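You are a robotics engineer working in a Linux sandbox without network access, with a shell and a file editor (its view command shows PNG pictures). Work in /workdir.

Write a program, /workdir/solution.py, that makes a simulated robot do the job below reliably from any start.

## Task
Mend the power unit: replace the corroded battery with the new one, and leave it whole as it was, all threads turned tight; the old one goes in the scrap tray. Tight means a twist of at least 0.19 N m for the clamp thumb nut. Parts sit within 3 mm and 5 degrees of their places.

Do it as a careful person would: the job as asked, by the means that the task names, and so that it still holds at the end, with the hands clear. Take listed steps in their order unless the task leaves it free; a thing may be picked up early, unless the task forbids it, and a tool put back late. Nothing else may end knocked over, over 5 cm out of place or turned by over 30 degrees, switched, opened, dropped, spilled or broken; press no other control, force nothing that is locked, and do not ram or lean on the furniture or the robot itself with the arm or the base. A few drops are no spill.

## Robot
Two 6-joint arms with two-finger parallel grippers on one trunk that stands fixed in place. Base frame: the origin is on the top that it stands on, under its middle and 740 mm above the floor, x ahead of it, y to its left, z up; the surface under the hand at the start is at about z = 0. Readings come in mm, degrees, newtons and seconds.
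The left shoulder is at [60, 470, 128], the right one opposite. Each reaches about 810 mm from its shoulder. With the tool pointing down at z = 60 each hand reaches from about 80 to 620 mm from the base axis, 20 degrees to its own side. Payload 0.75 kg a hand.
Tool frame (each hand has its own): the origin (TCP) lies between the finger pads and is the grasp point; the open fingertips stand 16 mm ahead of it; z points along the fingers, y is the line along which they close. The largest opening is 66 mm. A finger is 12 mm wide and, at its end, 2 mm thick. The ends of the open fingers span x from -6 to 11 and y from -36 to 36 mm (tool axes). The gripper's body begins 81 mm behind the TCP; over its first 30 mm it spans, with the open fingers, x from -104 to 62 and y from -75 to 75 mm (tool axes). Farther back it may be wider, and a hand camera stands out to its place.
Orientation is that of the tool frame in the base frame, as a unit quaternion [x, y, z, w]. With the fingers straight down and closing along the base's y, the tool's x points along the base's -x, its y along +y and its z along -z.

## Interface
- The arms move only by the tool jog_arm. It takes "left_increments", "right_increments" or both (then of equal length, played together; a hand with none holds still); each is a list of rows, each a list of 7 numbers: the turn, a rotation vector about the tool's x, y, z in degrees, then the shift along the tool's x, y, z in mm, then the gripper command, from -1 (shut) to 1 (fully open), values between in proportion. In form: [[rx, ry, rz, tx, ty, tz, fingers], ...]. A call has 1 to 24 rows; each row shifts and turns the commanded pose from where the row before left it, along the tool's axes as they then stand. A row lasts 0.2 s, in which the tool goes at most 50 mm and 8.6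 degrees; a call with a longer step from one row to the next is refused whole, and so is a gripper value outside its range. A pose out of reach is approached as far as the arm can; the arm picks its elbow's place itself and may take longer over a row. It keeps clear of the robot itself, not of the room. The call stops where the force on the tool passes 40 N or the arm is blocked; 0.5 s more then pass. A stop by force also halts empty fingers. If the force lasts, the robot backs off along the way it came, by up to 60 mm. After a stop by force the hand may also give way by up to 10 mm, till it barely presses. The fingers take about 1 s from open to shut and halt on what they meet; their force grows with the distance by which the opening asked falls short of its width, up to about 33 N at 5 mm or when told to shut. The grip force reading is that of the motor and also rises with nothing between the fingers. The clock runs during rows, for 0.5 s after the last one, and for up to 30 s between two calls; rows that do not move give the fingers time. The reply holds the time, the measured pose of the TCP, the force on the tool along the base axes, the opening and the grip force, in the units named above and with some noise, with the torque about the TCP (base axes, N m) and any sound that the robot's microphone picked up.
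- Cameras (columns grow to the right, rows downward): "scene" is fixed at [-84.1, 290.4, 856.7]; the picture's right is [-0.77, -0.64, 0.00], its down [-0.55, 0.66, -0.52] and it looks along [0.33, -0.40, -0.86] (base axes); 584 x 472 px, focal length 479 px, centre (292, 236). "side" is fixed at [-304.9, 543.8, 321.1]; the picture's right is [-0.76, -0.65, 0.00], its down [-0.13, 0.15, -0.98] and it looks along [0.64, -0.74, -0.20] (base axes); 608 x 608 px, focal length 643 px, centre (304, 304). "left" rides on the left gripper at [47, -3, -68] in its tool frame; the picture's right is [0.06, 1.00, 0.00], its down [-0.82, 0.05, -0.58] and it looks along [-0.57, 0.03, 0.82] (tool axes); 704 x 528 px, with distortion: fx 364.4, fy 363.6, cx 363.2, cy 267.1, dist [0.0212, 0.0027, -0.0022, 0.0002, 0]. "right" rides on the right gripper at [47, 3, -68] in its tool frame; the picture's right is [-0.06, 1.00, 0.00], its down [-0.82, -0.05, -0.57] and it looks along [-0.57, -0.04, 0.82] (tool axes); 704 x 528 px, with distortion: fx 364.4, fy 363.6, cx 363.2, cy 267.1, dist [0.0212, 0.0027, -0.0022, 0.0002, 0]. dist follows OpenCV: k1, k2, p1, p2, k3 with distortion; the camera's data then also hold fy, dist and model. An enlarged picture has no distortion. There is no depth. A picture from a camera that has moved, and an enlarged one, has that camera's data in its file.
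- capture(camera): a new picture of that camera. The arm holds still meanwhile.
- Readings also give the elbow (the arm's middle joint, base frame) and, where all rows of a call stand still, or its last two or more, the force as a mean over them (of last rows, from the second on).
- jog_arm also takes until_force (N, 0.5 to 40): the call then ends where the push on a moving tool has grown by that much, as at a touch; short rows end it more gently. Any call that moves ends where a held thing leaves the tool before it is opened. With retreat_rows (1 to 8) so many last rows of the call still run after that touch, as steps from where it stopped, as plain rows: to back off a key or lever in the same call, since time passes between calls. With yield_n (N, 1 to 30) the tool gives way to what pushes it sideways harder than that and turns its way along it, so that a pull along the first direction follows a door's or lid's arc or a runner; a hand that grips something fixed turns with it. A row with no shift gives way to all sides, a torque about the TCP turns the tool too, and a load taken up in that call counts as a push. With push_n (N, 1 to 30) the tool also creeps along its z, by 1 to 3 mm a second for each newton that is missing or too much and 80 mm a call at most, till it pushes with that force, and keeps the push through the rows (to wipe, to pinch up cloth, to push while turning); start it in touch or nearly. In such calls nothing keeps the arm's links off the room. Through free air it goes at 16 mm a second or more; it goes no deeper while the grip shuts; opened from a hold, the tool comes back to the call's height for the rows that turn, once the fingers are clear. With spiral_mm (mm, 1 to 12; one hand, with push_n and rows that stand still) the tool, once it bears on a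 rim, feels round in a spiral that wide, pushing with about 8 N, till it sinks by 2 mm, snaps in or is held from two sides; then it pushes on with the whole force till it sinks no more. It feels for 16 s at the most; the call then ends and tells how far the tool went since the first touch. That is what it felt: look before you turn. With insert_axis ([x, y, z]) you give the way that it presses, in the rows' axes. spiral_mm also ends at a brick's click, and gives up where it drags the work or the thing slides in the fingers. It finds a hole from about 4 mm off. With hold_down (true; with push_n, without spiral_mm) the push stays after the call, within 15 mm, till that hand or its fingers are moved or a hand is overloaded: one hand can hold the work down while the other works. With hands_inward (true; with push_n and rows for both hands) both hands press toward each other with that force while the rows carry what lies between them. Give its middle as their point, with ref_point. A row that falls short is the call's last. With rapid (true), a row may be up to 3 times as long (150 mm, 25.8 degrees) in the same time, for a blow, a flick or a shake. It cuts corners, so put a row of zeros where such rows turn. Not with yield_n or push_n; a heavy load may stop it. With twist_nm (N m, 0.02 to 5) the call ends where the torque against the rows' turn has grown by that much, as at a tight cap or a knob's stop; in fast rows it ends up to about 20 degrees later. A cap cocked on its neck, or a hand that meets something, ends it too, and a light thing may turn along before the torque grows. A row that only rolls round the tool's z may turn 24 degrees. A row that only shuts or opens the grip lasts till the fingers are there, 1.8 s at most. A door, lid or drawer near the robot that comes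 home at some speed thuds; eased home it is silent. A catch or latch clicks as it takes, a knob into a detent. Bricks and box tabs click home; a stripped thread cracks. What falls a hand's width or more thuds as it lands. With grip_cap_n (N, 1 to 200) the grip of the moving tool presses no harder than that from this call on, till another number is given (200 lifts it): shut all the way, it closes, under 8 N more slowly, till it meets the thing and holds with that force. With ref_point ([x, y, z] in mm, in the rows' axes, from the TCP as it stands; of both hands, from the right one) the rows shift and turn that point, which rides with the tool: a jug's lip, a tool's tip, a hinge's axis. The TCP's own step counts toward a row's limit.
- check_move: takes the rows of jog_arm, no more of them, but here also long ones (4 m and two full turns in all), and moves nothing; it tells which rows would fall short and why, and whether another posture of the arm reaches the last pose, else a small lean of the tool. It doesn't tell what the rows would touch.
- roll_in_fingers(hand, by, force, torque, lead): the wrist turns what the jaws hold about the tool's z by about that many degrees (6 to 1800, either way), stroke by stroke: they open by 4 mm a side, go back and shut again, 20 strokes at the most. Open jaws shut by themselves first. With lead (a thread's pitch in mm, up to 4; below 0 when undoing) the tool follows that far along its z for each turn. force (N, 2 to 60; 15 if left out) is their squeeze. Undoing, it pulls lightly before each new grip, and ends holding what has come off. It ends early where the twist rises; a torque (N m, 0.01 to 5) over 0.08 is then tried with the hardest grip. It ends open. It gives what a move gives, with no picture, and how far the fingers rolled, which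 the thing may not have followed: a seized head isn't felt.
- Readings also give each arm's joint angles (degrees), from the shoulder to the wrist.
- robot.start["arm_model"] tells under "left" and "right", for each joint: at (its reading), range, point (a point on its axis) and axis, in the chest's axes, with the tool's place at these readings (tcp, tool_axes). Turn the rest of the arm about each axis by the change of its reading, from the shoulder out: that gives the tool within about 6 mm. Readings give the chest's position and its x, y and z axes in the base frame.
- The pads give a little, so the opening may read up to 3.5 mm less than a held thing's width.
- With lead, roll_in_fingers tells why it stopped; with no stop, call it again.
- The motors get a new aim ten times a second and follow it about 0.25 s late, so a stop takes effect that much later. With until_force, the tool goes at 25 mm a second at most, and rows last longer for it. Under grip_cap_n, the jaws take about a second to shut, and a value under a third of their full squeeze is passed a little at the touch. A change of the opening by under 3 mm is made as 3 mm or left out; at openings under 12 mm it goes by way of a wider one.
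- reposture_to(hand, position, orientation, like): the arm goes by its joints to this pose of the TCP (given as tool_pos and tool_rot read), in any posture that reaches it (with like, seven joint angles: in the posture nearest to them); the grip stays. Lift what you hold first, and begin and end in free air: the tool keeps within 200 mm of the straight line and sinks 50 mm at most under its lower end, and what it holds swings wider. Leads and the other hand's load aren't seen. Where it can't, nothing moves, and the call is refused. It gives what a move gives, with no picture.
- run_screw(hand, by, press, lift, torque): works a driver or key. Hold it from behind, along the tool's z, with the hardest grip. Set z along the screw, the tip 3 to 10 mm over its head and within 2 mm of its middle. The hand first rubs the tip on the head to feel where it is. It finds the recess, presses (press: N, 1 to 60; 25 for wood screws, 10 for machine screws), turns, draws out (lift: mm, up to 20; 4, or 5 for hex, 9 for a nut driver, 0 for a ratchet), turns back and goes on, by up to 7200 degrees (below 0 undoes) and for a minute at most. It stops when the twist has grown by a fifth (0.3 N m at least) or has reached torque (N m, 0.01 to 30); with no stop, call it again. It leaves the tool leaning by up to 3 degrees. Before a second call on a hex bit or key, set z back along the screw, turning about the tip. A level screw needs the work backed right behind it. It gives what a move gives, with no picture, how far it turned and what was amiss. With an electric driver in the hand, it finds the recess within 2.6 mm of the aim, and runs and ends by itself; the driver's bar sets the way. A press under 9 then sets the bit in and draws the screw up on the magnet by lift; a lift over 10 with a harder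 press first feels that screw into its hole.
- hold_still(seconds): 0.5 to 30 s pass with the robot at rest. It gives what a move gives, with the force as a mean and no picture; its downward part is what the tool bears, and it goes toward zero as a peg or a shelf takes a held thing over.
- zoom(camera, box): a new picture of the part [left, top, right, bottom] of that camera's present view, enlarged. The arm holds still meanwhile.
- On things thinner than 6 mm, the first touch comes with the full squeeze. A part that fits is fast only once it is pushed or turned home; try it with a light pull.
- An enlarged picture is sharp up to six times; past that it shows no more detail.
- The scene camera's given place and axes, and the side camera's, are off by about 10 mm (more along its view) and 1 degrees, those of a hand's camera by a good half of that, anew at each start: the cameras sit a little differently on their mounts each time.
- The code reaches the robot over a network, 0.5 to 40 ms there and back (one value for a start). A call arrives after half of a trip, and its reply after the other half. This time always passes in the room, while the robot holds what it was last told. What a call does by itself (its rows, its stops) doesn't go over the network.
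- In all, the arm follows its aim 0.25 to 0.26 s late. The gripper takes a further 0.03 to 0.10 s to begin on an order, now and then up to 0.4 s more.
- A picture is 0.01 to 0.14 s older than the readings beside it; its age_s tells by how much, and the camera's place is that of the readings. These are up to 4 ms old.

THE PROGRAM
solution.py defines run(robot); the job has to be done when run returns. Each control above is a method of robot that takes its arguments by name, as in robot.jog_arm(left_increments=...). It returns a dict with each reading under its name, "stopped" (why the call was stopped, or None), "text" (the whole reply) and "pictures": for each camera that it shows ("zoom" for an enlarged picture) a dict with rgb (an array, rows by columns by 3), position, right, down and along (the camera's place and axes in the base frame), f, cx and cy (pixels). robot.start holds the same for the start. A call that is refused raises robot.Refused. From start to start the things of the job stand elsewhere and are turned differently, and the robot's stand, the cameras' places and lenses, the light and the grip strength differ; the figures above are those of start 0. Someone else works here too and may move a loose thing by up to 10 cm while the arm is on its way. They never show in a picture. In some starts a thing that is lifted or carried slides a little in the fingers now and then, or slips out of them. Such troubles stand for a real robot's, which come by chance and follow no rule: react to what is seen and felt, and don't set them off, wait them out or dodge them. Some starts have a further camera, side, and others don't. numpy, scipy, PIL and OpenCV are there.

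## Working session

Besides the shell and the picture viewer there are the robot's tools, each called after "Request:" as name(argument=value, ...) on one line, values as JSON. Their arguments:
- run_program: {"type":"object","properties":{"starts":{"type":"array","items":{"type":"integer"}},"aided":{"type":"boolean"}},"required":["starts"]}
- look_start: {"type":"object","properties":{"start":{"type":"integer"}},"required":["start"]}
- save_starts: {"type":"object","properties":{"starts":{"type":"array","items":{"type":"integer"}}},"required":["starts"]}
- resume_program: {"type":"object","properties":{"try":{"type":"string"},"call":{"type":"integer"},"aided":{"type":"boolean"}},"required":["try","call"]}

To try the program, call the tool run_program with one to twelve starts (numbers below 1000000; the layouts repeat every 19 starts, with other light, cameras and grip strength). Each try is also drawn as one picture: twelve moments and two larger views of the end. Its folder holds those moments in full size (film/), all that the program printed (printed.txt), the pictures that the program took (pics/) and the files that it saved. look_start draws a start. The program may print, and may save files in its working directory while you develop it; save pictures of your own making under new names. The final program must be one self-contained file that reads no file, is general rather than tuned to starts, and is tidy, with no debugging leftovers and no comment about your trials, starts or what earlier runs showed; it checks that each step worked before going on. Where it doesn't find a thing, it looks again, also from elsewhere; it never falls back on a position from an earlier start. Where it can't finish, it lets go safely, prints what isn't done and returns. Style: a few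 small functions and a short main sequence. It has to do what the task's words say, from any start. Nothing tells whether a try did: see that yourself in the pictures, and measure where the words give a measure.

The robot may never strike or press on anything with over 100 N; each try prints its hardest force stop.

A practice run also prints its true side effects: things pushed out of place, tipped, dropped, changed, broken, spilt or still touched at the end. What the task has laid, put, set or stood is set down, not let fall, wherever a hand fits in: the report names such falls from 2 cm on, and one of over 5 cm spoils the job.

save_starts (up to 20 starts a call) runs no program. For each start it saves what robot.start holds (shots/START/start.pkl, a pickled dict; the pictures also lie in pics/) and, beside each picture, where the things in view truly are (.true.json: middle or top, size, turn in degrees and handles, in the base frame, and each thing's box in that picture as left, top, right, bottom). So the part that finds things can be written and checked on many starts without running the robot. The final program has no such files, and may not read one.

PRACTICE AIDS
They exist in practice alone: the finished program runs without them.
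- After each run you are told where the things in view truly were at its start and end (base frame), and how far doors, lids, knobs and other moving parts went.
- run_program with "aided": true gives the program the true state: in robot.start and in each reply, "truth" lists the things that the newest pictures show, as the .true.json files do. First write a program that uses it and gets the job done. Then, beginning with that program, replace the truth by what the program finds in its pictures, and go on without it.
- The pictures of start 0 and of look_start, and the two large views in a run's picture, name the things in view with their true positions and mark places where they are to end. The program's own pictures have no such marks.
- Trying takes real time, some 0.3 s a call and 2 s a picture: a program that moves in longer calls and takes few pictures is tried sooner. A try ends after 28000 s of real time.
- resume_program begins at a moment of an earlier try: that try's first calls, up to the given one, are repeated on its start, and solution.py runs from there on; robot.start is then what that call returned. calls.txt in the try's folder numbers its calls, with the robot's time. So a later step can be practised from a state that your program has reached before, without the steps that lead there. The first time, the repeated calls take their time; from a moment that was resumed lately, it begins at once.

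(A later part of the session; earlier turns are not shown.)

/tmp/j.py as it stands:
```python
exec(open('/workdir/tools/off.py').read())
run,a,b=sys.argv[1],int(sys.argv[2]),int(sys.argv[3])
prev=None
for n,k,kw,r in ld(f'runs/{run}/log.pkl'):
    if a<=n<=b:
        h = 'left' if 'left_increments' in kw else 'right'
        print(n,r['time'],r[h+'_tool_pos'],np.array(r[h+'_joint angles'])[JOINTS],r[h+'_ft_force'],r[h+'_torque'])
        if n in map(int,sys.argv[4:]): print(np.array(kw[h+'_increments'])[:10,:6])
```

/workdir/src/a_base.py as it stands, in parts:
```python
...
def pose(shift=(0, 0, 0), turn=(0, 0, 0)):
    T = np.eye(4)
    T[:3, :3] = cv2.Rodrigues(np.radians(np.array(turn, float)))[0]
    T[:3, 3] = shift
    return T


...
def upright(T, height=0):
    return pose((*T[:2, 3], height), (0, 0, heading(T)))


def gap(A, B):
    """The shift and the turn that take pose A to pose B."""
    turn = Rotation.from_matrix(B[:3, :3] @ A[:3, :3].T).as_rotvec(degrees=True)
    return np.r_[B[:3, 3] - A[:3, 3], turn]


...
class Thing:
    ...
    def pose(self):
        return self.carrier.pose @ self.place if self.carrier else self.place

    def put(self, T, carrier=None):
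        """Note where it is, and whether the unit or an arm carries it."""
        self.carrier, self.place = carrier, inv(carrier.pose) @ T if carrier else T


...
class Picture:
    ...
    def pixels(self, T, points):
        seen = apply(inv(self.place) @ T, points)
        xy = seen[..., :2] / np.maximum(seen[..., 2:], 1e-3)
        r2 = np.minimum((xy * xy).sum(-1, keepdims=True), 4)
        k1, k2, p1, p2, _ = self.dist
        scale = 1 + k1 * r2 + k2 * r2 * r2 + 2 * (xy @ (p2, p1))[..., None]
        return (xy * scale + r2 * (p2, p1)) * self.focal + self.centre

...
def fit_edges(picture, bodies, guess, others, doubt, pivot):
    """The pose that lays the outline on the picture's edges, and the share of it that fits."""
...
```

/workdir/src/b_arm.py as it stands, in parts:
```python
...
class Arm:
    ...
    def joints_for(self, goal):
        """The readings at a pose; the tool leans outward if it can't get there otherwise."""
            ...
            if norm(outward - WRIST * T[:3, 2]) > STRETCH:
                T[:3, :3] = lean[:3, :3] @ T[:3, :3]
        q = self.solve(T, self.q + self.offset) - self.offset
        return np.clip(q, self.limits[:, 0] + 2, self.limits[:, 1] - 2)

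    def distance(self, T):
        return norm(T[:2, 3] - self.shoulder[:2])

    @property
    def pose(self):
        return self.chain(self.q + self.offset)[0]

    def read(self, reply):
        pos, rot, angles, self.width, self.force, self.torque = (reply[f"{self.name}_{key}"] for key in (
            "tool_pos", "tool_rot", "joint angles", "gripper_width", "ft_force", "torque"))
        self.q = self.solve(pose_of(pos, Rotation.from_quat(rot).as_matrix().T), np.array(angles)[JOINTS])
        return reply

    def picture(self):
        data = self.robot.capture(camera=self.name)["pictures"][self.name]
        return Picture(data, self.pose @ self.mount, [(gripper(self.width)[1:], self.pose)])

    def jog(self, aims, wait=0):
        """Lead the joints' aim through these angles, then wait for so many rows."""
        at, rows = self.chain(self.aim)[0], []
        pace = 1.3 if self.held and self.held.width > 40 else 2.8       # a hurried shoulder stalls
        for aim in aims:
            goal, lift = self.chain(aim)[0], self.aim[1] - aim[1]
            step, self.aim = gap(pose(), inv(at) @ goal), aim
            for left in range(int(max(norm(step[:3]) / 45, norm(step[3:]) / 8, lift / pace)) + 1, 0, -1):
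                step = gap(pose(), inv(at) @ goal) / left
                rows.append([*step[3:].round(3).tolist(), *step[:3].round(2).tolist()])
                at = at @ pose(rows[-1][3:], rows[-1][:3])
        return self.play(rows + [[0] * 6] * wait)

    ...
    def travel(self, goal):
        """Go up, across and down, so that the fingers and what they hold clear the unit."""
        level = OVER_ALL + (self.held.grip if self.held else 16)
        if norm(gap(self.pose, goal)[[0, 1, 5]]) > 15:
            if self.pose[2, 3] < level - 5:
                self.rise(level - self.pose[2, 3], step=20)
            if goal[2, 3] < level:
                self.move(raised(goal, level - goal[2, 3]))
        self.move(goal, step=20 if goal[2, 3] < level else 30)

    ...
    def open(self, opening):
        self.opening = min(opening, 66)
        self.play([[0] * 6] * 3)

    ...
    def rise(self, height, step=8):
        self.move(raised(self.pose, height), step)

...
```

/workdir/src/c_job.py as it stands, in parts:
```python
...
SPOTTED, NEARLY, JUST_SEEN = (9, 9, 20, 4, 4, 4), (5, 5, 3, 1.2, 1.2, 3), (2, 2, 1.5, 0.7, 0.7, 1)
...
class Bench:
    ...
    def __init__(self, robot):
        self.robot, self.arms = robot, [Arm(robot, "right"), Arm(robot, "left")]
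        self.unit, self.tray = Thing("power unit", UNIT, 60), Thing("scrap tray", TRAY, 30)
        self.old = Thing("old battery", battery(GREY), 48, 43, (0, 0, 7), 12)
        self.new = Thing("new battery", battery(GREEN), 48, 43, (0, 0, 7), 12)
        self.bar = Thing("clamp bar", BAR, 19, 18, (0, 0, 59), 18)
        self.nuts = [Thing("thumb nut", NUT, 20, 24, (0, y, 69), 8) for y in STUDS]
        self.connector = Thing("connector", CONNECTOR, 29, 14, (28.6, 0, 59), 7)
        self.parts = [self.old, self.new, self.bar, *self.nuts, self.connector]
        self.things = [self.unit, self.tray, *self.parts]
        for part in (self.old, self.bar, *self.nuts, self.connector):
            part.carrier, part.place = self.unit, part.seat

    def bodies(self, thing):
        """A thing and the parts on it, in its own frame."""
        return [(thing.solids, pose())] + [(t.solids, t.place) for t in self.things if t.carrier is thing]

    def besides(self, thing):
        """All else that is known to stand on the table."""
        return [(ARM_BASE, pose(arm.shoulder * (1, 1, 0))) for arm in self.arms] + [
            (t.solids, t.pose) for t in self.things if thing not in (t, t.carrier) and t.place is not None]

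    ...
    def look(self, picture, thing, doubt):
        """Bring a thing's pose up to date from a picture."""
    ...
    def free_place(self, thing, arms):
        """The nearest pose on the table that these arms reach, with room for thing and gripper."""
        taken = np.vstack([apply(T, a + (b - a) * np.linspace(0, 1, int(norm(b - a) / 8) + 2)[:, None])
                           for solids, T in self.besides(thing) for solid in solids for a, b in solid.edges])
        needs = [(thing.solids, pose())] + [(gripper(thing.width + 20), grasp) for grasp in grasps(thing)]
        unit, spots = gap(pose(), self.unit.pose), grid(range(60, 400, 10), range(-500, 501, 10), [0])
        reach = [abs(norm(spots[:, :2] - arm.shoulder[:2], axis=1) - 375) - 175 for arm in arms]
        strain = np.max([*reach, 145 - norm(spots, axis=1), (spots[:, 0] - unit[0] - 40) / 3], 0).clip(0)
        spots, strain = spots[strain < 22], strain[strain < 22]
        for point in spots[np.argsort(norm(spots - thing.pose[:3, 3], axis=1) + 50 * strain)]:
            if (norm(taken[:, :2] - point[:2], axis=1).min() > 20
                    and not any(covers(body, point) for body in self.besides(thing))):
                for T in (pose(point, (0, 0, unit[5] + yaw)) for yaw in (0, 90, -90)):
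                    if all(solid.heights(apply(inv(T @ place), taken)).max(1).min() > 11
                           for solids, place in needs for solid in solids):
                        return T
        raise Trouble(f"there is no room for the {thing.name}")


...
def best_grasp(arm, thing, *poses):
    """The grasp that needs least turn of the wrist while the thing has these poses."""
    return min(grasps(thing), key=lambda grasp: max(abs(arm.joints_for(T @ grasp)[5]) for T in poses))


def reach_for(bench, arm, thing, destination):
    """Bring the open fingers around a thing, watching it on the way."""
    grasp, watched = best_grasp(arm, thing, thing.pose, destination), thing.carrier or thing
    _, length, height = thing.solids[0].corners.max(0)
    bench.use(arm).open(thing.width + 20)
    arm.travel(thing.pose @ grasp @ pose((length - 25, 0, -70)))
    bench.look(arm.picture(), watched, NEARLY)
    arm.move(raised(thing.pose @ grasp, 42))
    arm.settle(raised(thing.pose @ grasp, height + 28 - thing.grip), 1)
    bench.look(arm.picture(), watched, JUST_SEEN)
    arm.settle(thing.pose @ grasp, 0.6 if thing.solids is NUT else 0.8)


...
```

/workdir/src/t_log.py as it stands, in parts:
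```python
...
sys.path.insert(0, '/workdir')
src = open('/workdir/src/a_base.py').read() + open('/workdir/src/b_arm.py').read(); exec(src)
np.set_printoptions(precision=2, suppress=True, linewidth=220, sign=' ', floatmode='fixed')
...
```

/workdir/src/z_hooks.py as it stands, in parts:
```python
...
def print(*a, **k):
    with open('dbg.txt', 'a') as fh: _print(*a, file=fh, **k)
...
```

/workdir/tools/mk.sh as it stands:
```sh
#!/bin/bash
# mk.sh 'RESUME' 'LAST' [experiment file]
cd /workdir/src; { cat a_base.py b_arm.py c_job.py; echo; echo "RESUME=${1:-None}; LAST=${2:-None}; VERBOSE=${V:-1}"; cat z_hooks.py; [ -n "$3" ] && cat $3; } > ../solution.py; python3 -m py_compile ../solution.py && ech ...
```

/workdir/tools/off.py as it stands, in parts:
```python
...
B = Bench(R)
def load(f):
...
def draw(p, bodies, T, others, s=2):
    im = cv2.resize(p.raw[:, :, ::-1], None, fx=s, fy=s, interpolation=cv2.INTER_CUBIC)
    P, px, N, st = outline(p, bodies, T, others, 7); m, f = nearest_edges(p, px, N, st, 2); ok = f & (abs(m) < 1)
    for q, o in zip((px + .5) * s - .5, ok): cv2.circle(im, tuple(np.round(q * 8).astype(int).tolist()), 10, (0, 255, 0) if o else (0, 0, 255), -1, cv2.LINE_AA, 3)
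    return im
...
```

```bash
cd /workdir; cut -c1-200 runs/065*/dbg.txt
```

```text
  L001 #330 new batte q0.71 d [ 2.   2.1 -1.3 -0.5 -1.4  0.1] at [183.3  62.6  -1.3  -0.5  -1.4   0.1] [177  64  28]y-89t0
  L002 #334 new batte q0.86 d [ 0.  -0.8  0.7 -0.3  0.1  0.1] at [183.3  61.8  -0.6  -0.7  -1.3   0.2] [177  64  28]y-89t0
   hold right 42.8 [ 0.   0.8 49.5]
  L003 #340 new batte q0.76 d [ 0.1  0.5 -0.5  0.3  0.2  0.1] at [182.7  61.1   5.8  -1.   -0.8   0.2] [177  63  34]y-90t1
0 aim [43.19, 39.55] q [44.7, 40.83] [181.3  62.  123.7] 545 [-0.44, 4.09, 3.29, -0.08, 1.15, 0.0]
1 aim [42.59, 39.55] q [44.77, 39.43] [181.3  63.6 130.4] 547 [0.32, 1.76, -0.07, 0.11, -1.16, -0.0]
2 aim [41.99, 39.55] q [44.79, 39.34] [181.1  63.1 130.7] 547 [-0.5, 3.79, 2.44, -0.15, 0.38, -0.01]
3 aim [41.39, 39.55] q [44.61, 39.67] [181.1  63.4 130.7] 547 [0.45, 2.33, -0.18, 0.18, -1.64, 0.02]
4 aim [40.79, 39.55] q [44.63, 39.36] [181.3  64.2 132. ] 548 [0.06, 2.2, -1.06, 0.0, -2.6, -0.06]
5 aim [40.19, 39.55] q [43.99, 39.58] [181.   63.4 137. ] 547 [-0.08, 2.7, 0.56, 0.0, -1.13, 0.02]
6 aim [39.59, 39.55] q [42.85, 40.33] [181.   62.3 144. ] 546 [-0.2, 2.64, 0.41, -0.04, -1.2, -0.02]
7 aim [38.99, 39.55] q [42.73, 40.18] [180.6  61.8 146. ] 545 [0.13, 4.72, 2.15, 0.1, -0.56, -0.02]
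8 aim [38.39, 39.55] q [42.08, 39.88] [180.4  61.8 153.7] 545 [-0.18, 3.41, 0.46, 0.0, -1.56, -0.04]
9 aim [37.79, 39.55] q [41.2, 40.03] [179.6  61.9 161.2] 545 [-0.07, 2.0, -1.15, -0.01, -2.56, -0.03]
10 aim [37.19, 39.55] q [40.45, 40.31] [179.9  61.2 167. ] 544 [0.18, 1.83, -1.19, 0.11, -2.48, 0.04]
11 aim [36.59, 39.55] q [40.33, 40.17] [179.6  60.3 168.8] 544 [0.75, 4.81, 2.35, 0.29, -0.37, -0.03]
12 aim [35.99, 39.55] q [39.54, 39.91] [179.6  59.9 177.6] 543 [-0.28, 2.24, -0.4, -0.03, -1.83, 0.0]
13 aim [35.39, 39.55] q [38.49, 40.37] [179.   59.5 185.2] 543 [-0.04, 2.17, -0.97, -0.06, -2.43, 0.0]
```

```bash
cd /workdir; cat tools/inh.py | head -30; python3 tools/inh.py 064 2>&1 | tail -20; cat tools/plan.py
```

```text
import sys, pickle, glob, numpy as np
exec(''.join(open(f'/workdir/src/{n}').read() for n in ('a_base.py',)))
np.set_printoptions(precision=1, suppress=True, linewidth=200)
for d in sorted(sum([glob.glob(f'/workdir/runs/{p}*') for p in sys.argv[1:]], [])):
    try: st = pickle.load(open(d + '/st_conn.pkl', 'rb'))
    except Exception: continue
    res = {'right': [], 'left': []}
    for f in sorted(glob.glob(d + '/L*.pkl')):
        L = pickle.load(open(f, 'rb'))
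        car = [c for n, T, c in L['things'] if n == L['name'] and c in res]
        if car and 'nut' not in L['name'] and tuple(L['doubt'])[0] == 1:
            g = inv(L['fingers']) @ L['T']; h = {'con': 29, 'cla': 19}.get(L['name'][:3], 48)
            res[car[0]].append((L['name'][:3], apply(g, (0, 0, h - 10))[1], np.degrees(g[1, 2])))
    for a in st['arms']:
        P = a['mount'] @ inv(a['rough_mount'])
        r = res[a['name']]
        if r: print(d[-7:], a['name'][0], 'pads', gap(pose(), P), 'y10 %.1f' % apply(P, (0, 0, 10))[1], ' '.join('%s %.1f/%.1f' % (k, np.median([x[1] for x in r if x[0] == k]), np.median([x[2] for x in r if x[0] == k])) for k in ('con', 'cla', 'old', 'new') if any(x[0] == k for x in r)))
start38 r pads [-0.  -0.  -0.1 -0.2  0.2 -0. ] y10 0.0 con -0.3/-0.4 cla -0.1/-0.0 old 0.0/0.3 new -0.3/0.9
start38 l pads [ 0.5  0.1 -0.1 -0.3  0.6 -0. ] y10 0.1 new 0.1/-0.9
start39 r pads [ 0.2  0.   0.1  0.4 -0.1  0. ] y10 -0.1 con -0.2/0.1 cla -0.0/0.1 old -0.2/-0.2 new -0.2/0.2
start39 l pads [ 0.5 -0.2  0.1 -0.3  0.2  0. ] y10 -0.1 new 0.1/-1.6
start41 r pads [ 0.2  0.1 -0.3  0.3 -0.2  0. ] y10 0.0 con -0.1/0.3 cla 0.1/-0.0 old 0.1/0.4 new -0.0/-0.6
start41 l pads [ 0.1  0.2  0.   0.1 -0.2 -0. ] y10 0.2 new 0.5/-0.4
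start43 r pads [ 0.2  0.1  0.2 -0.   0.  -0. ] y10 0.1 con -0.2/0.1 cla -0.0/-0.1 old 0.1/0.1 new -0.4/0.5
start43 l pads [ 0.4 -0.1 -0.1  0.   0.   0. ] y10 -0.1 new 0.0/-2.1
start44 r pads [0.1 0.2 0.  0.5 0.3 0. ] y10 0.1 con -0.2/0.5 cla 0.0/0.0 old -0.1/-0.0 new -0.3/-0.5
start44 l pads [ 0.5  0.1 -0.   0.2 -0.1  0. ] y10 0.0 new 0.1/-0.1
start47 r pads [ 0.2 -0.   0.1 -0.5 -0.1 -0. ] y10 0.1 con -0.2/-0.4 cla 0.1/0.1 old -0.0/1.5 new -0.2/0.6
start47 l pads [ 0.5  0.1 -0.   0.7  0.6  0. ] y10 0.0 new -0.0/-1.4
start51 r pads [ 0.1  0.2  0.  -0.2  0.4  0. ] y10 0.2 con -0.1/0.0 cla 0.1/-0.1 old 0.3/-0.4 new -0.3/0.5
start51 l pads [ 0.  -0.2 -0.   0.1  0.   0. ] y10 -0.2 new -0.4/1.2
start52 r pads [0.4 0.1 0.1 0.1 0.  0. ] y10 0.1 con -0.3/-0.0 cla -0.1/-0.0 old -0.1/0.1 new -0.3/-0.2
start52 l pads [ 0.4  0.3  0.1  0.4  0.6 -0. ] y10 0.2 new 0.4/0.4
start55 r pads [0.2 0.2 0.4 0.4 0.7 0. ] y10 0.1 con -0.3/-0.2 cla -0.1/-0.0 old -0.1/-0.1 new -0.3/-0.0
start55 l pads [ 0.2  0.1 -0.1  0.2  0.2 -0. ] y10 0.1 new -0.1/-2.1
start56 r pads [ 0.3 -0.  -0.1 -0.2  0.1  0. ] y10 0.0 con -0.2/-0.1 cla 0.0/-0.0 old 0.1/0.3 new -0.3/0.5
start56 l pads [ 0.2 -0.2  0.  -0.3 -0.3  0. ] y10 -0.2 new 0.4/-0.2
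import sys, pickle, json, numpy as np
src=''.join(open(f'/workdir/src/{n}').read() for n in ('a_base.py','b_arm.py','c_job.py')); exec(src)
class R: start=pickle.load(open('/workdir/shots/0/start.pkl','rb'))
np.set_printoptions(precision=0, suppress=True, linewidth=200)
rng=np.random.default_rng(0)
for ux in (163,213,263):
  for uy in (-180,-130,-80,-30,20):
    bad=0; out=None
    for k in range(6):
        b=Bench(R); o=rng.uniform(-15,15,2); b.unit.put(pose((ux+o[0],uy+o[1],0),(0,0,rng.uniform(-2,2)))); b.tray.put(b.unit.pose@pose((38,-260,0))); b.new.put(pose((330,200,0)))
        try:
            res=[]
            if b.arms[1].distance(b.unit.pose)>REACH-45: b.new.put(b.free_place(b.new,b.arms)); res.append(gap(pose(),b.new.pose)[[0,1,5]])
            for p in (b.connector,*b.nuts,b.bar): p.put(b.free_place(p,[b.nearest(p.pose)])); res.append(gap(pose(),p.pose)[[0,1,5]])
            out=res
        except Trouble as e: bad+=1; print('  ',e,o)
    print(ux,uy,'bad',bad,*(out or []))
```

```bash
cd /workdir; cat > tools/slide.py <<'E'
import sys, glob, re, numpy as np
for d in sorted(sum([glob.glob(f'/workdir/runs/{p}*') for p in sys.argv[1:]], [])):
    held = False; out = []
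    for l in open(d + '/dbg.txt'):
        if l.startswith('=='): step = l.split()[1]
        if l.startswith('   hold'): held = True; k = 0
        if l.startswith('   let go') or 'slipped' in l or l.startswith('=='): held = False
        m = re.match(r'  (L\d+) #\d+ (.{9}) q(\S+) d \[(.*?)\]', l)
        if m and held and 'power' not in m[2]:
            v = np.array(m[4].split(), float); k += 1
            if abs(v[:3]).max() > 2.6 or abs(v[3:]).max() > 3.5: out.append(f'{step}/{k} {m[1]} q{m[3]} {v.tolist()}')
    if out: print(d.split('/')[-1], *out, sep='\n    ')
E
python3 tools/slide.py 060 062 064
```

```text
060_start1
    fetch/1 L017 q0.54 [-1.1, -2.7, -0.5, -0.8, 0.0, -0.4]
060_start10
    NEW/2 L045 q0.66 [-0.1, -0.3, -3.5, -0.8, 0.2, -0.0]
060_start12
    NEW/1 L040 q0.43 [-0.8, 2.7, -0.7, 0.4, -0.3, -0.2]
    NEW/3 L044 q0.62 [-0.2, -2.9, 0.6, -5.4, 0.1, 0.3]
    NEW/4 L047 q0.68 [0.2, -3.6, 0.3, -5.9, -0.2, 0.3]
    NEW/5 L050 q0.69 [-0.4, -3.0, 0.5, -5.4, 0.5, -0.0]
    BAR/1 L057 q0.81 [-0.5, -3.0, -3.2, 0.5, 0.1, -0.1]
    BAR/6 L075 q0.78 [-0.0, -2.0, 2.1, -8.5, 0.0, -0.2]
062_start21
    conn/1 L021 q0.68 [0.2, -0.7, -3.4, -2.7, -0.2, 0.1]
062_start23
    fetch/2 L018 q0.75 [0.6, 1.1, -4.4, 2.2, -1.1, -0.1]
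062_start30
    conn/2 L024 q0.64 [0.1, -1.7, -3.7, -1.0, -0.0, -0.4]
    BAR/2 L058 q0.86 [0.0, -0.0, -2.9, -0.2, 0.0, -0.2]
062_start35
    BAR/1 L051 q0.92 [-0.4, -1.7, -3.9, -1.4, 0.1, 0.2]
064_start39
    old/2 L039 q0.29 [0.3, 5.1, -6.8, 3.0, 0.1, -0.5]
064_start47
    old/2 L039 q0.46 [0.7, 2.7, 0.4, 0.3, -0.9, -0.1]
064_start51
    old/2 L039 q0.38 [-0.7, 6.4, 0.7, 5.3, 0.6, 1.1]
    BAR/1 L052 q0.89 [-0.1, 0.3, -2.7, 1.2, 0.1, 0.1]
064_start52
    old/2 L039 q0.45 [-0.4, 3.8, -0.4, 4.0, 0.5, 1.0]
```

```bash
cd /workdir; cat > /tmp/z.py <<'E'
import sys, glob, re, numpy as np
np.set_printoptions(precision=1, suppress=True, linewidth=200)
low={}; seen={}; holds={}
for d in sorted(sum([glob.glob(f'/workdir/runs/{p}*') for p in sys.argv[1:]], [])):
    k=0
    for l in open(d + '/dbg.txt'):
        if l.startswith('=='): step = l.split()[1]; k=0; held=False
        m=re.match(r'   lower \[(.*?)\]',l)
        if m: low.setdefault(step,[]).append(float(m[1].split()[2]))
        m=re.match(r'   hold \w+ \S+ \[(.*?)\]',l)
        if m: held=True; holds.setdefault(step,[]).append(float(m[1].split()[2]))
        m = re.match(r'  (L\d+) #\d+ (.{9}) q(\S+) d \[(.*?)\] at \[(.*?)\]', l)
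        if m and not held and step in ('NEW','BAR','CONN','fetch'):
            k+=1; seen.setdefault((step,k),[]).append(float(m[5].split()[2]))
for n,D in (('low',low),('seen',seen),('hold',holds)):
    for k,v in D.items():
        if len(v)>10: print(n,k,len(v),np.percentile(v,[0,10,50,90,100]))
E
python3 /tmp/z.py 060 062 064
```

```text
low fetch 20 [-1.7 -0.9 -0.1  0.1  0.7]
low conn 24 [-1.4 -0.7  0.2  1.3  2.4]
low nut0 24 [0.1 0.4 1.2 2.1 3.2]
low nut1 24 [-3.6 -0.3  0.8  2.4  3.8]
low bar 24 [-1.3 -0.7 -0.1  0.6  4.7]
low old 24 [-0.8 -0.2  1.1  2.3  9.7]
low NEW 29 [-0.9 -0.8 -0.4  0.7  3.8]
low BAR 34 [-4.2 -0.9 -0.1 17.  18.1]
low CONN 36 [-1.9 -0.7  0.6  4.2  9.1]
seen ('fetch', 1) 20 [-2.3 -1.4 -0.2  1.4  2.3]
seen ('fetch', 2) 20 [-1.8 -1.  -0.6  0.4  0.8]
seen ('NEW', 1) 24 [-2.7 -2.2 -0.6  0.8  1.5]
seen ('NEW', 2) 24 [-2.6 -2.2 -0.5  1.   1.7]
seen ('BAR', 1) 24 [-0.9 -0.3  0.3  4.2  7.1]
seen ('BAR', 2) 24 [-0.3 -0.1  0.9  2.7  8.3]
seen ('CONN', 1) 24 [-2.  -1.7 -0.8 -0.1  0.2]
seen ('CONN', 2) 24 [-1.2 -1.1  0.1  0.6  0.7]
hold fetch 20 [44.6 47.3 48.  48.7 49.1]
hold conn 24 [27.7 28.2 28.8 30.1 30.4]
hold nut0 24 [20. 20. 20. 20. 20.]
hold nut1 24 [20. 20. 20. 20. 20.]
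hold bar 24 [17.8 18.  19.1 19.8 20.8]
hold old 24 [46.6 47.1 48.1 48.6 49.5]
hold NEW 26 [44.2 46.5 47.8 49.2 49.8]
hold BAR 28 [18.  18.6 19.4 19.8 20.3]
hold NUT1 24 [19.  19.5 20.1 20.7 20.8]
hold NUT0 24 [18.8 19.2 19.9 20.6 21.1]
hold CONN 30 [27.9 28.7 29.  29.8 30.5]
```

```bash
cd /workdir; for d in runs/06[024]*; do sed -n '/== BAR/,/hold/p' $d/dbg.txt | grep "clamp bar q" | awk -v d=$d '{printf "%s %s %s | ", (NR==1?d:""), $1, $5; match($0,/at \[[^]]*\]/); printf "%s", substr($0,RSTART+3,RLENGTH-3)} END {print ""}'; done | python3 -c "
import sys,re
for l in sys.stdin:
    z=[float(x.split()[2]) for x in re.findall(r'\[(.*?)\]',l)]
    if max(z)>2.4: print(re.sub(' +',' ',l.strip())[:200])
"; grep -h -A3 "== BAR" runs/062_start30/dbg.txt | cut -c1-170
```

```text
runs/060_start12 L055 q0.82 | [ 239.4 -416.8 5. -0.4 -0.3 88.8] L056 q0.77 | [ 239.5 -416.5 4.4 -0.4 -0.3 88.8]
runs/062_start35 L046 q0.92 | [ 82.3 156.4 7.1 0. 0. 0.1] L047 q0.24 | [ 92.3 156.4 8.3 -0. -0.2 0.9] L048 q0.96 | [ 45.3 238.9 0.5 -0.1 0.2 0.1] L049 q0.92 | [ 46.5 239.4 7.4 0.2 0.1 0.3] L050 q0.91 
runs/064_start51 L050 q0.91 | [ 108.8 -148.7 6.4 0.1 -0.1 88.1] L051 q0.94 | [ 113.1 -149.8 3. -0.4 -0.6 87.9]
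== BAR call 392 t 647.0 cpu 33
  L052 #397 clamp bar q0.99 d [ 0.8 -0.7  2.2 -1.5  0.1 -0. ] at [  70.6 -180.5    2.2   -1.5    0.1    0.4] [  68 -180    5]y-90t0
  L053 #402 clamp bar q0.91 d [-0.4 -0.2 -0.1  0.1 -0.  -0.1] at [  70.1 -180.7    2.1   -1.4    0.1    0.3] [  68 -180    5]y-90t0
   hold right 16.8 [ 0.   0.3 18.2]
```

```bash
cd /workdir; python3 - <<'E'
exec(open('/workdir/tools/off.py').read())
ims=[]
for f in ('062_start35/L049','064_start51/L050'):
    L,p,t=load(f'runs/{f}.pkl')
    im=draw(p,B.bodies(t),L['T'],B.besides(t),3)
    c=p.pixels(L['T'],t.solids[0].corners)*3; x0,y0=(c.min(0)-60).astype(int).clip(0); 
    ims.append(cv2.resize(im[y0:y0+900,max(x0-100,0):max(x0-100,0)+500],(500,900)))
    for sz in (3,1,0.5):
        T,q=fit_edges(p,B.bodies(t),upright(L['guess']),B.besides(t),(5,5,sz,1,1,3),t.grip); print(f,sz,gap(pose(),T),round(q,2))
cv2.imwrite('/tmp/a.png',np.hstack(ims))
E
```

```text
062_start35/L049 3 [ 46.5 239.4   7.3   0.2  -0.1   0.3] 0.92
062_start35/L049 1 [ 46.1 238.7   0.1  -0.2  -0.    0.4] 0.57
062_start35/L049 0.5 [ 46.  238.7   0.   -0.3  -0.    0.4] 0.56
064_start51/L050 3 [ 108.8 -148.7    6.4    0.1   -0.1   88.1] 0.92
064_start51/L050 1 [ 108.3 -148.3   -0.1   -0.6   -0.5   88. ] 0.57
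064_start51/L050 0.5 [ 108.3 -148.    -0.1   -0.7   -0.6   87.8] 0.55
```

View /tmp/a.png

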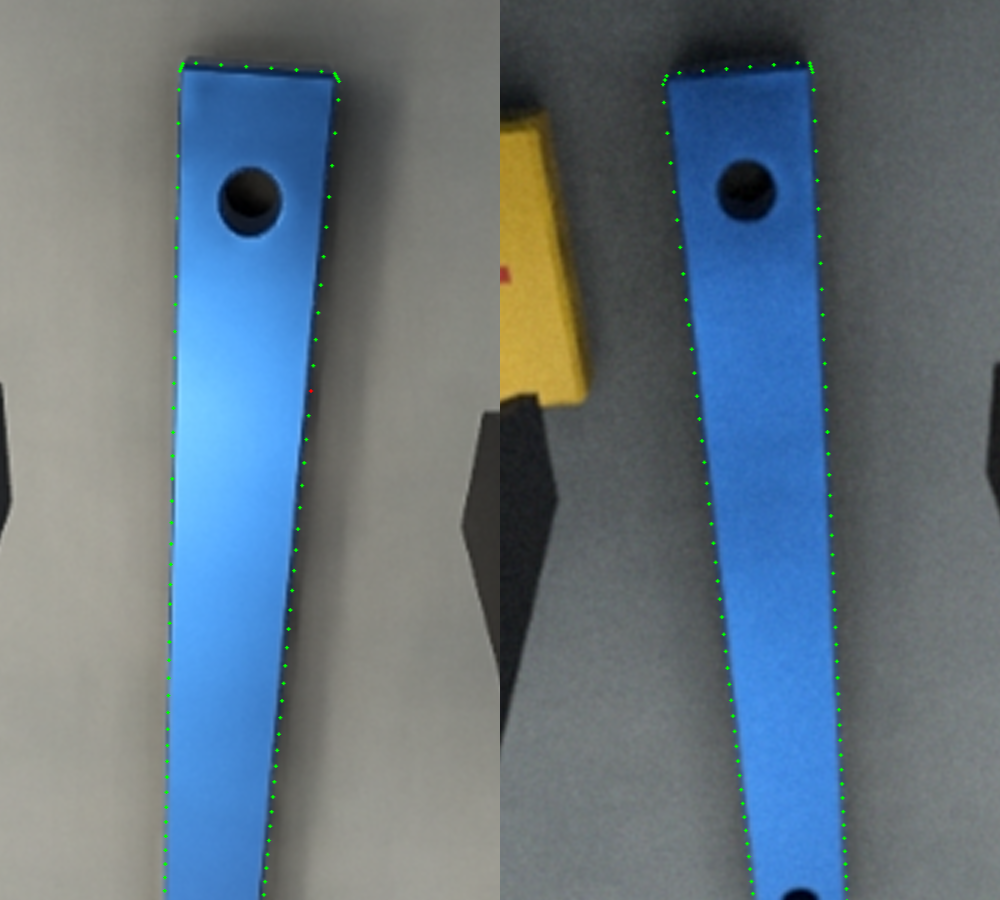

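```bash
cd /workdir; python3 - <<'E'
p='src/b_arm.py'; s=open(p).read()
s=s.replace('''        pace = 1.3 if self.held and self.held.width > 40 else 2.8       # a hurried shoulder stalls
''','''        pace = 1.3 if self.loaded else 2.8      # a hurried shoulder stalls
''')
s=s.replace('''    def read(self, reply):''','''    @property
    def loaded(self):
        return self.held and self.held.width > 40

    def read(self, reply):''')
s=s.replace('''                self.rise(level - self.pose[2, 3], step=20)
''','''                self.rise(level - self.pose[2, 3], step=20)
            if self.loaded and self.distance(self.pose) > 500:      # a bent wrist eases the shoulder
                self.jog([np.r_[self.joints_for(goal)[0], self.aim[1:] + (0, 0, 0, 25, 0)]], wait=1)
''')
open(p,'w').write(s)
p='src/c_job.py'; s=open(p).read()
s=s.replace('BAR, 19, 18,','BAR, 18, 18,')
s=s.replace('''        reach = [abs(norm(spots[:, :2] - arm.shoulder[:2], axis=1) - 375) - 175 for arm in arms]
        strain = np.max([*reach, 145 - norm(spots, axis=1), (spots[:, 0] - unit[0] - 40) / 3], 0).clip(0)
        spots, strain = spots[strain < 22], strain[strain < 22]
        for point in spots[np.argsort(norm(spots - thing.pose[:3, 3], axis=1) + 50 * strain)]:
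''','''        reach = np.array([norm(spots[:, :2] - arm.shoulder[:2], axis=1) for arm in arms])
        strain = np.max([*abs(reach - 375) - 175, 145 - norm(spots, axis=1),
                         (spots[:, 0] - unit[0] - 40) / 3], 0).clip(0)
        cost = norm(spots - thing.pose[:3, 3], axis=1) + 50 * strain + 3 * reach.max(0).clip(490)
        for point in spots[strain < 22][np.argsort(cost[strain < 22])]:
''')
s=s.replace('''def reach_for(bench, arm, thing, destination):
    """Bring the open fingers around a thing, watching it on the way."""
    grasp, watched = best_grasp(arm, thing, thing.pose, destination), thing.carrier or thing
''','''def watch(bench, arm, thing, doubt):
    """Look at a thing, or at the unit that holds it; the table tells its height better."""
    bench.look(arm.picture(), thing.carrier or thing, doubt)
    if not thing.carrier and thing.pose[2, 3] < 12:
        thing.put(upright(thing.pose))


def reach_for(bench, arm, thing, destination):
    """Bring the open fingers around a thing, watching it on the way."""
    grasp = best_grasp(arm, thing, thing.pose, destination)
''')
s=s.replace("bench.look(arm.picture(), watched, NEARLY)","watch(bench, arm, thing, NEARLY)").replace("bench.look(arm.picture(), watched, JUST_SEEN)","watch(bench, arm, thing, JUST_SEEN)")
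open(p,'w').write(s)
E
sed -i 's/for ux in (163,213,263):/for ux,uy in ((213,-80),(263,-80),(263,-130),(263,-30),(213,-180),(263,-180),(163,-30),(213,20)):/; s/  for uy in (-180,-130,-80,-30,20):/  if 1:/' tools/plan.py; python3 tools/plan.py
```

```text
213 -80 bad 0 [120. -80.   0.] [ 120. -190.    0.] [ 130. -260.    0.] [  60. -140.   90.] [  80. -260.    0.]
263 -80 bad 0 [180.   0.  -1.] [ 180. -110.   -1.] [ 220. -210.   -1.] [120. -90.  -1.] [ 140. -200.   -1.]
263 -130 bad 0 [170.  10.  -2.] [ 170. -120.   -2.] [ 200. -250.   -2.] [ 120. -110.   88.] [ 110. -190.   88.]
263 -30 bad 0 [150.  10.   2.] [ 160. -100.    2.] [ 210. -170.    2.] [160. 100.   2.] [ 100. -110.    2.]
213 -180 bad 0 [170.  10.  91.] [ 140. -190.    1.] [ 130. -260.    1.] [ 130. -120.    1.] [  80. -190.    1.]
263 -180 bad 0 [170.  10.   2.] [ 180. -180.    2.] [ 220. -320.    2.] [170. -90.   2.] [ 140. -250.    2.]
   there is no room for the clamp bar [-14.   7.]
   there is no room for the clamp bar [-14.   7.]
   there is no room for the clamp bar [-13.  10.]
163 -30 bad 3 [  70. -130.   -1.] [ 110. -200.   89.] [ 90. 120.  89.] [ 260. -430.   89.]
213 20 bad 0 [130.  70.  -1.] [ 160. -100.   -1.] [130. 140.  -1.] [ 80. 140.  -1.]
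```

```bash
cd /workdir; sed -i 's|(spots\[:, 0\] - unit\[0\] - 40) / 3\]|(spots[:, 0] - unit[0] - 40) / 6]|' src/c_job.py; sed -i 's/range(6)/range(12)/' tools/plan.py; python3 tools/plan.py | grep -v "bad 0"; tools/mk.sh '("064_start52","NEW")' '"BAR"'
```

```text
built
```

Request:
resume_program(try="064_start52", call=327, aided=true)

```text
start 52: the program ran to its end; ended at 659 s after 96 calls; force stops 0; side effects: none; picture: runs/066_start52/film.png
truly, at the start (base frame, mm): new battery middle [394.0, 125.0, 28.0], turned -9.0 degrees; battery clamp bar middle [263.0, -130.0, 64.0], turned -90.0 degrees; clamp thumb nut middle [263.0, -62.0, 75.0], turned -90.0 degrees; clamp thumb nut middle [263.0, -198.0, 75.0], turned -90.0 degrees; battery connector middle [292.0, -130.0, 72.0], turned -90.0 degrees; corroded battery middle [263.0, -130.0, 35.0], turned -90.0 degrees; scrap tray top [301.0, -390.0, 4.0], turned -90.0 degrees; lock power unit middle [291.0, -100.0, 39.0], turned -90.0 degrees; scrap tray middle [301.0, -390.0, 15.0], turned -90.0 degrees; leaflet middle [591.0, -236.0, 133.0], turned -75.0 degrees
truly, at the end (base frame, mm): new battery middle [263.0, -130.0, 35.0], turned -90.0 degrees; battery clamp bar middle [264.0, -130.0, 64.0], turned -90.0 degrees; clamp thumb nut middle [176.0, -38.0, 6.0], turned -122.0 degrees; clamp thumb nut middle [206.0, -257.0, 6.0], turned -82.0 degrees; battery connector middle [176.0, -126.0, 13.0], turned -90.0 degrees; corroded battery middle [304.0, -391.0, 32.0], turned -90.0 degrees; scrap tray top [301.0, -390.0, 4.0], turned -90.0 degrees; lock power unit middle [291.0, -100.0, 39.0], turned -90.0 degrees; scrap tray middle [301.0, -390.0, 15.0], turned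 -90.0 degrees; leaflet middle [591.0, -236.0, 133.0], turned -75.0 degrees; terminal block middle [636.0, 480.0, 8.0], turned -83.0 degrees
```

```bash
cd /workdir; cut -c1-200 runs/066*/dbg.txt; python3 /tmp/j.py 066_start52 339 348
```

```text
== NEW call 327 t 0 cpu 1
  L001 #330 new batte q0.72 d [ 2.1  1.9 -1.3 -0.5 -1.4  0.1] at [183.3  62.3  -1.3  -0.5  -1.4   0.1] [177  64  28]y-89t0
  L002 #337 new batte q0.77 d [-1.   0.2 -1.1 -0.5 -0.2  0.1] at [182.3  62.5  -1.1  -0.5  -0.2   0.2] [177  64  28]y-89t0
   hold right 42.8 [ 0.  -0.4 47. ]
  L003 #346 new batte q0.75 d [ 0.2  0.  -0.9 -0.4 -0.1  0.2] at [181.2  58.6   5.   -1.6   0.3   0.2] [176  61  33]y-90t1
  L004 #352 new batte q0.69 d [ 0.5  0.3 -0.1  0.3 -0.7 -0.1] at [ 269.1 -129.7   49.2    1.    -1.1   -0.5] [ 264 -129   78]y-90t1
  L005 #352 power uni q0.93 d [-0.   0.5  0.8  0.   0.3  0.2] at [ 267.  -132.     0.6   -0.1    0.3   -0.2] [ 291 -100   39]y-90t0
  L006 #355 power uni q0.75 d [ 0.2 -0.3 -0.4  0.1 -0.1  0.1] at [ 267.2 -132.2    0.2   -0.     0.2   -0.2] [ 291 -100   39]y-90t0
   settle right 9 [-0.6 -0.4 -0.  -0.   0.2 -0.2] [ 0.1  1.   0.3 -0.6 -0.3  0.1] [0.1 1.1 0.4 0.1 0.2 0.3]
   dip 9 False [-1.1 -1.2  8.4 -0.5  0.5 -0.2] [ 262 -132   44]y-90t1
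   lower [ 0.7  0.1 -0.4 -0.   0.1  0. ] F [-2.5, -1.4, 14.5]
   let go new battery [ 0.6  0.1 -0.4 -0.   0.1  0. ]
  L007 #376 power uni q0.84 d [-0.   0.3 -0.4 -0.  -0.2 -0.2] at [ 267.2 -131.9   -0.2   -0.     0.    -0.4] [ 291 -100   39]y-90t0
  L008 #376 new batte q0.81 d [-0.4 -0.7 -0.5 -0.8 -0.1 -0. ] at [ 267.5 -132.9    6.3   -0.9    0.2   -0.1] [ 263 -130   35]y-90t0
== BAR call 376 t 605.9 cpu 3
  L009 #381 clamp bar q0.99 d [ 0.3  0.  -0.  -1.3  0.1  0.1] at [ 140.9 -199.8   -0.    -1.3    0.1   -0.3] [ 136 -198    5]y-90t0
  L010 #386 clamp bar q0.93 d [ 0.1 -0.7 -0.1 -0.3  0.  -0.1] at [ 141.  -200.5   -0.1   -0.3    0.    -0.3] [ 136 -198    5]y-90t0
   hold right 16.7 [ 0.  -0.2 18.1]
  L011 #392 clamp bar q0.86 d [ 0.1  1.2 -0.2 -0.6  0.   0.3] at [ 141.6 -198.7   14.1   -0.8   -0.2   -0.1] [ 137 -197   19]y-90t0
  L012 #395 clamp bar q0.78 d [ 0.   0.  -0.2  0.2  0.   0. ] at [ 265.  -128.8  101.4    0.2    0.3    0.2] [ 260 -128  107]y-90t1
  L013 #395 power uni q0.82 d [0.2 0.1 0.4 0.  0.3 0.2] at [ 267.3 -131.9    0.2   -0.     0.3   -0.2] [ 291 -100   39]y-90t0
  L014 #398 power uni q0.87 d [-0.1 -0.2 -0.1  0.   0.  -0.1] at [ 267.2 -132.1    0.     0.     0.3   -0.3] [ 291 -100   39]y-90t0
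   settle right 8 [-0.  -0.2 -0.1  0.   0.1 -0.1] [-0.1  0.8  0.  -0.5 -0.2  0. ] [0.1 0.9 0.3 0.1 0.1 0.3]
   dip 9 True [ 0.3 -0.4 16.4 -0.2  0.2 -0.3] [ 263 -131   81]y-90t1
   lower [ 0.8  1.  -0.4  0.6 -0.2 -0.1] F [-2.1, -1.1, 15.8]
   let go clamp bar [ 0.9  1.1 -0.4  0.6 -0.2 -0.1]
  L015 #423 power uni q0.87 d [-0.  -0.1 -0.1 -0.1 -0.1  0. ] at [ 267.2 -132.2   -0.    -0.1    0.2   -0.3] [ 291 -100   39]y-90t0
  L016 #423 clamp bar q0.98 d [-0.5 -1.9  0.5 -0.6  0.   0.1] at [ 267.8 -132.9   59.1   -0.     0.1   -0.3] [ 264 -130   64]y-90t0
== end call 423
339 558.0 [181.1, 60.0, 49.5] [ 76.9  43.6  57.    0.6  79.8 -14.6] [0.4, 0.5, 2.1] [-0.08, 0.04, -0.04]
340 559.3 [180.9, 59.6, 49.7] [ 76.9  44.2  55.9   0.6  81.  -14.6] [0.4, -0.2, 1.3] [-0.12, -0.02, -0.02]
341 560.7 [180.7, 59.1, 46.3] [ 76.9  44.2  56.6   0.6  80.3 -14.6] [0.4, 2.4, -0.8] [-0.04, 0.01, 0.03]
342 561.4 [180.7, 59.0, 46.3] [ 76.9  44.2  56.6   0.6  80.4 -14.6] [-1.2, -5.1, -1.2] [0.15, -0.04, 0.0]
343 562.9 [180.7, 59.1, 46.4] [ 76.9  44.2  56.5   0.6  80.4 -14.6] [-0.9, -4.4, -0.2] [0.21, -0.09, -0.06]
344 564.4 [180.3, 57.5, 47.1] [ 76.9  44.2  56.4   0.6  81.1 -14.6] [0.0, -1.9, -3.6] [0.13, -0.03, -0.01]
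345 566.2 [180.0, 56.2, 52.3] [ 76.9  44.2  55.4   0.7  82.6 -14.6] [0.7, -4.1, -7.0] [0.09, -0.05, 0.0]
347 568.5 [179.3, 55.4, 131.6] [ 76.9  44.3  40.    0.7  99.2 -14.7] [-1.7, -7.6, -7.0] [0.08, -0.05, 0.0]
348 570.3 [298.9, -77.8, 160.4] [ 58.2  44.8  37.8   1.3 124.9 -14.6] [-3.2, -4.8, -8.5] [0.14, -0.05, -0.04]
```

```bash
cd /workdir; tools/mk.sh None None
```

```text
built
```

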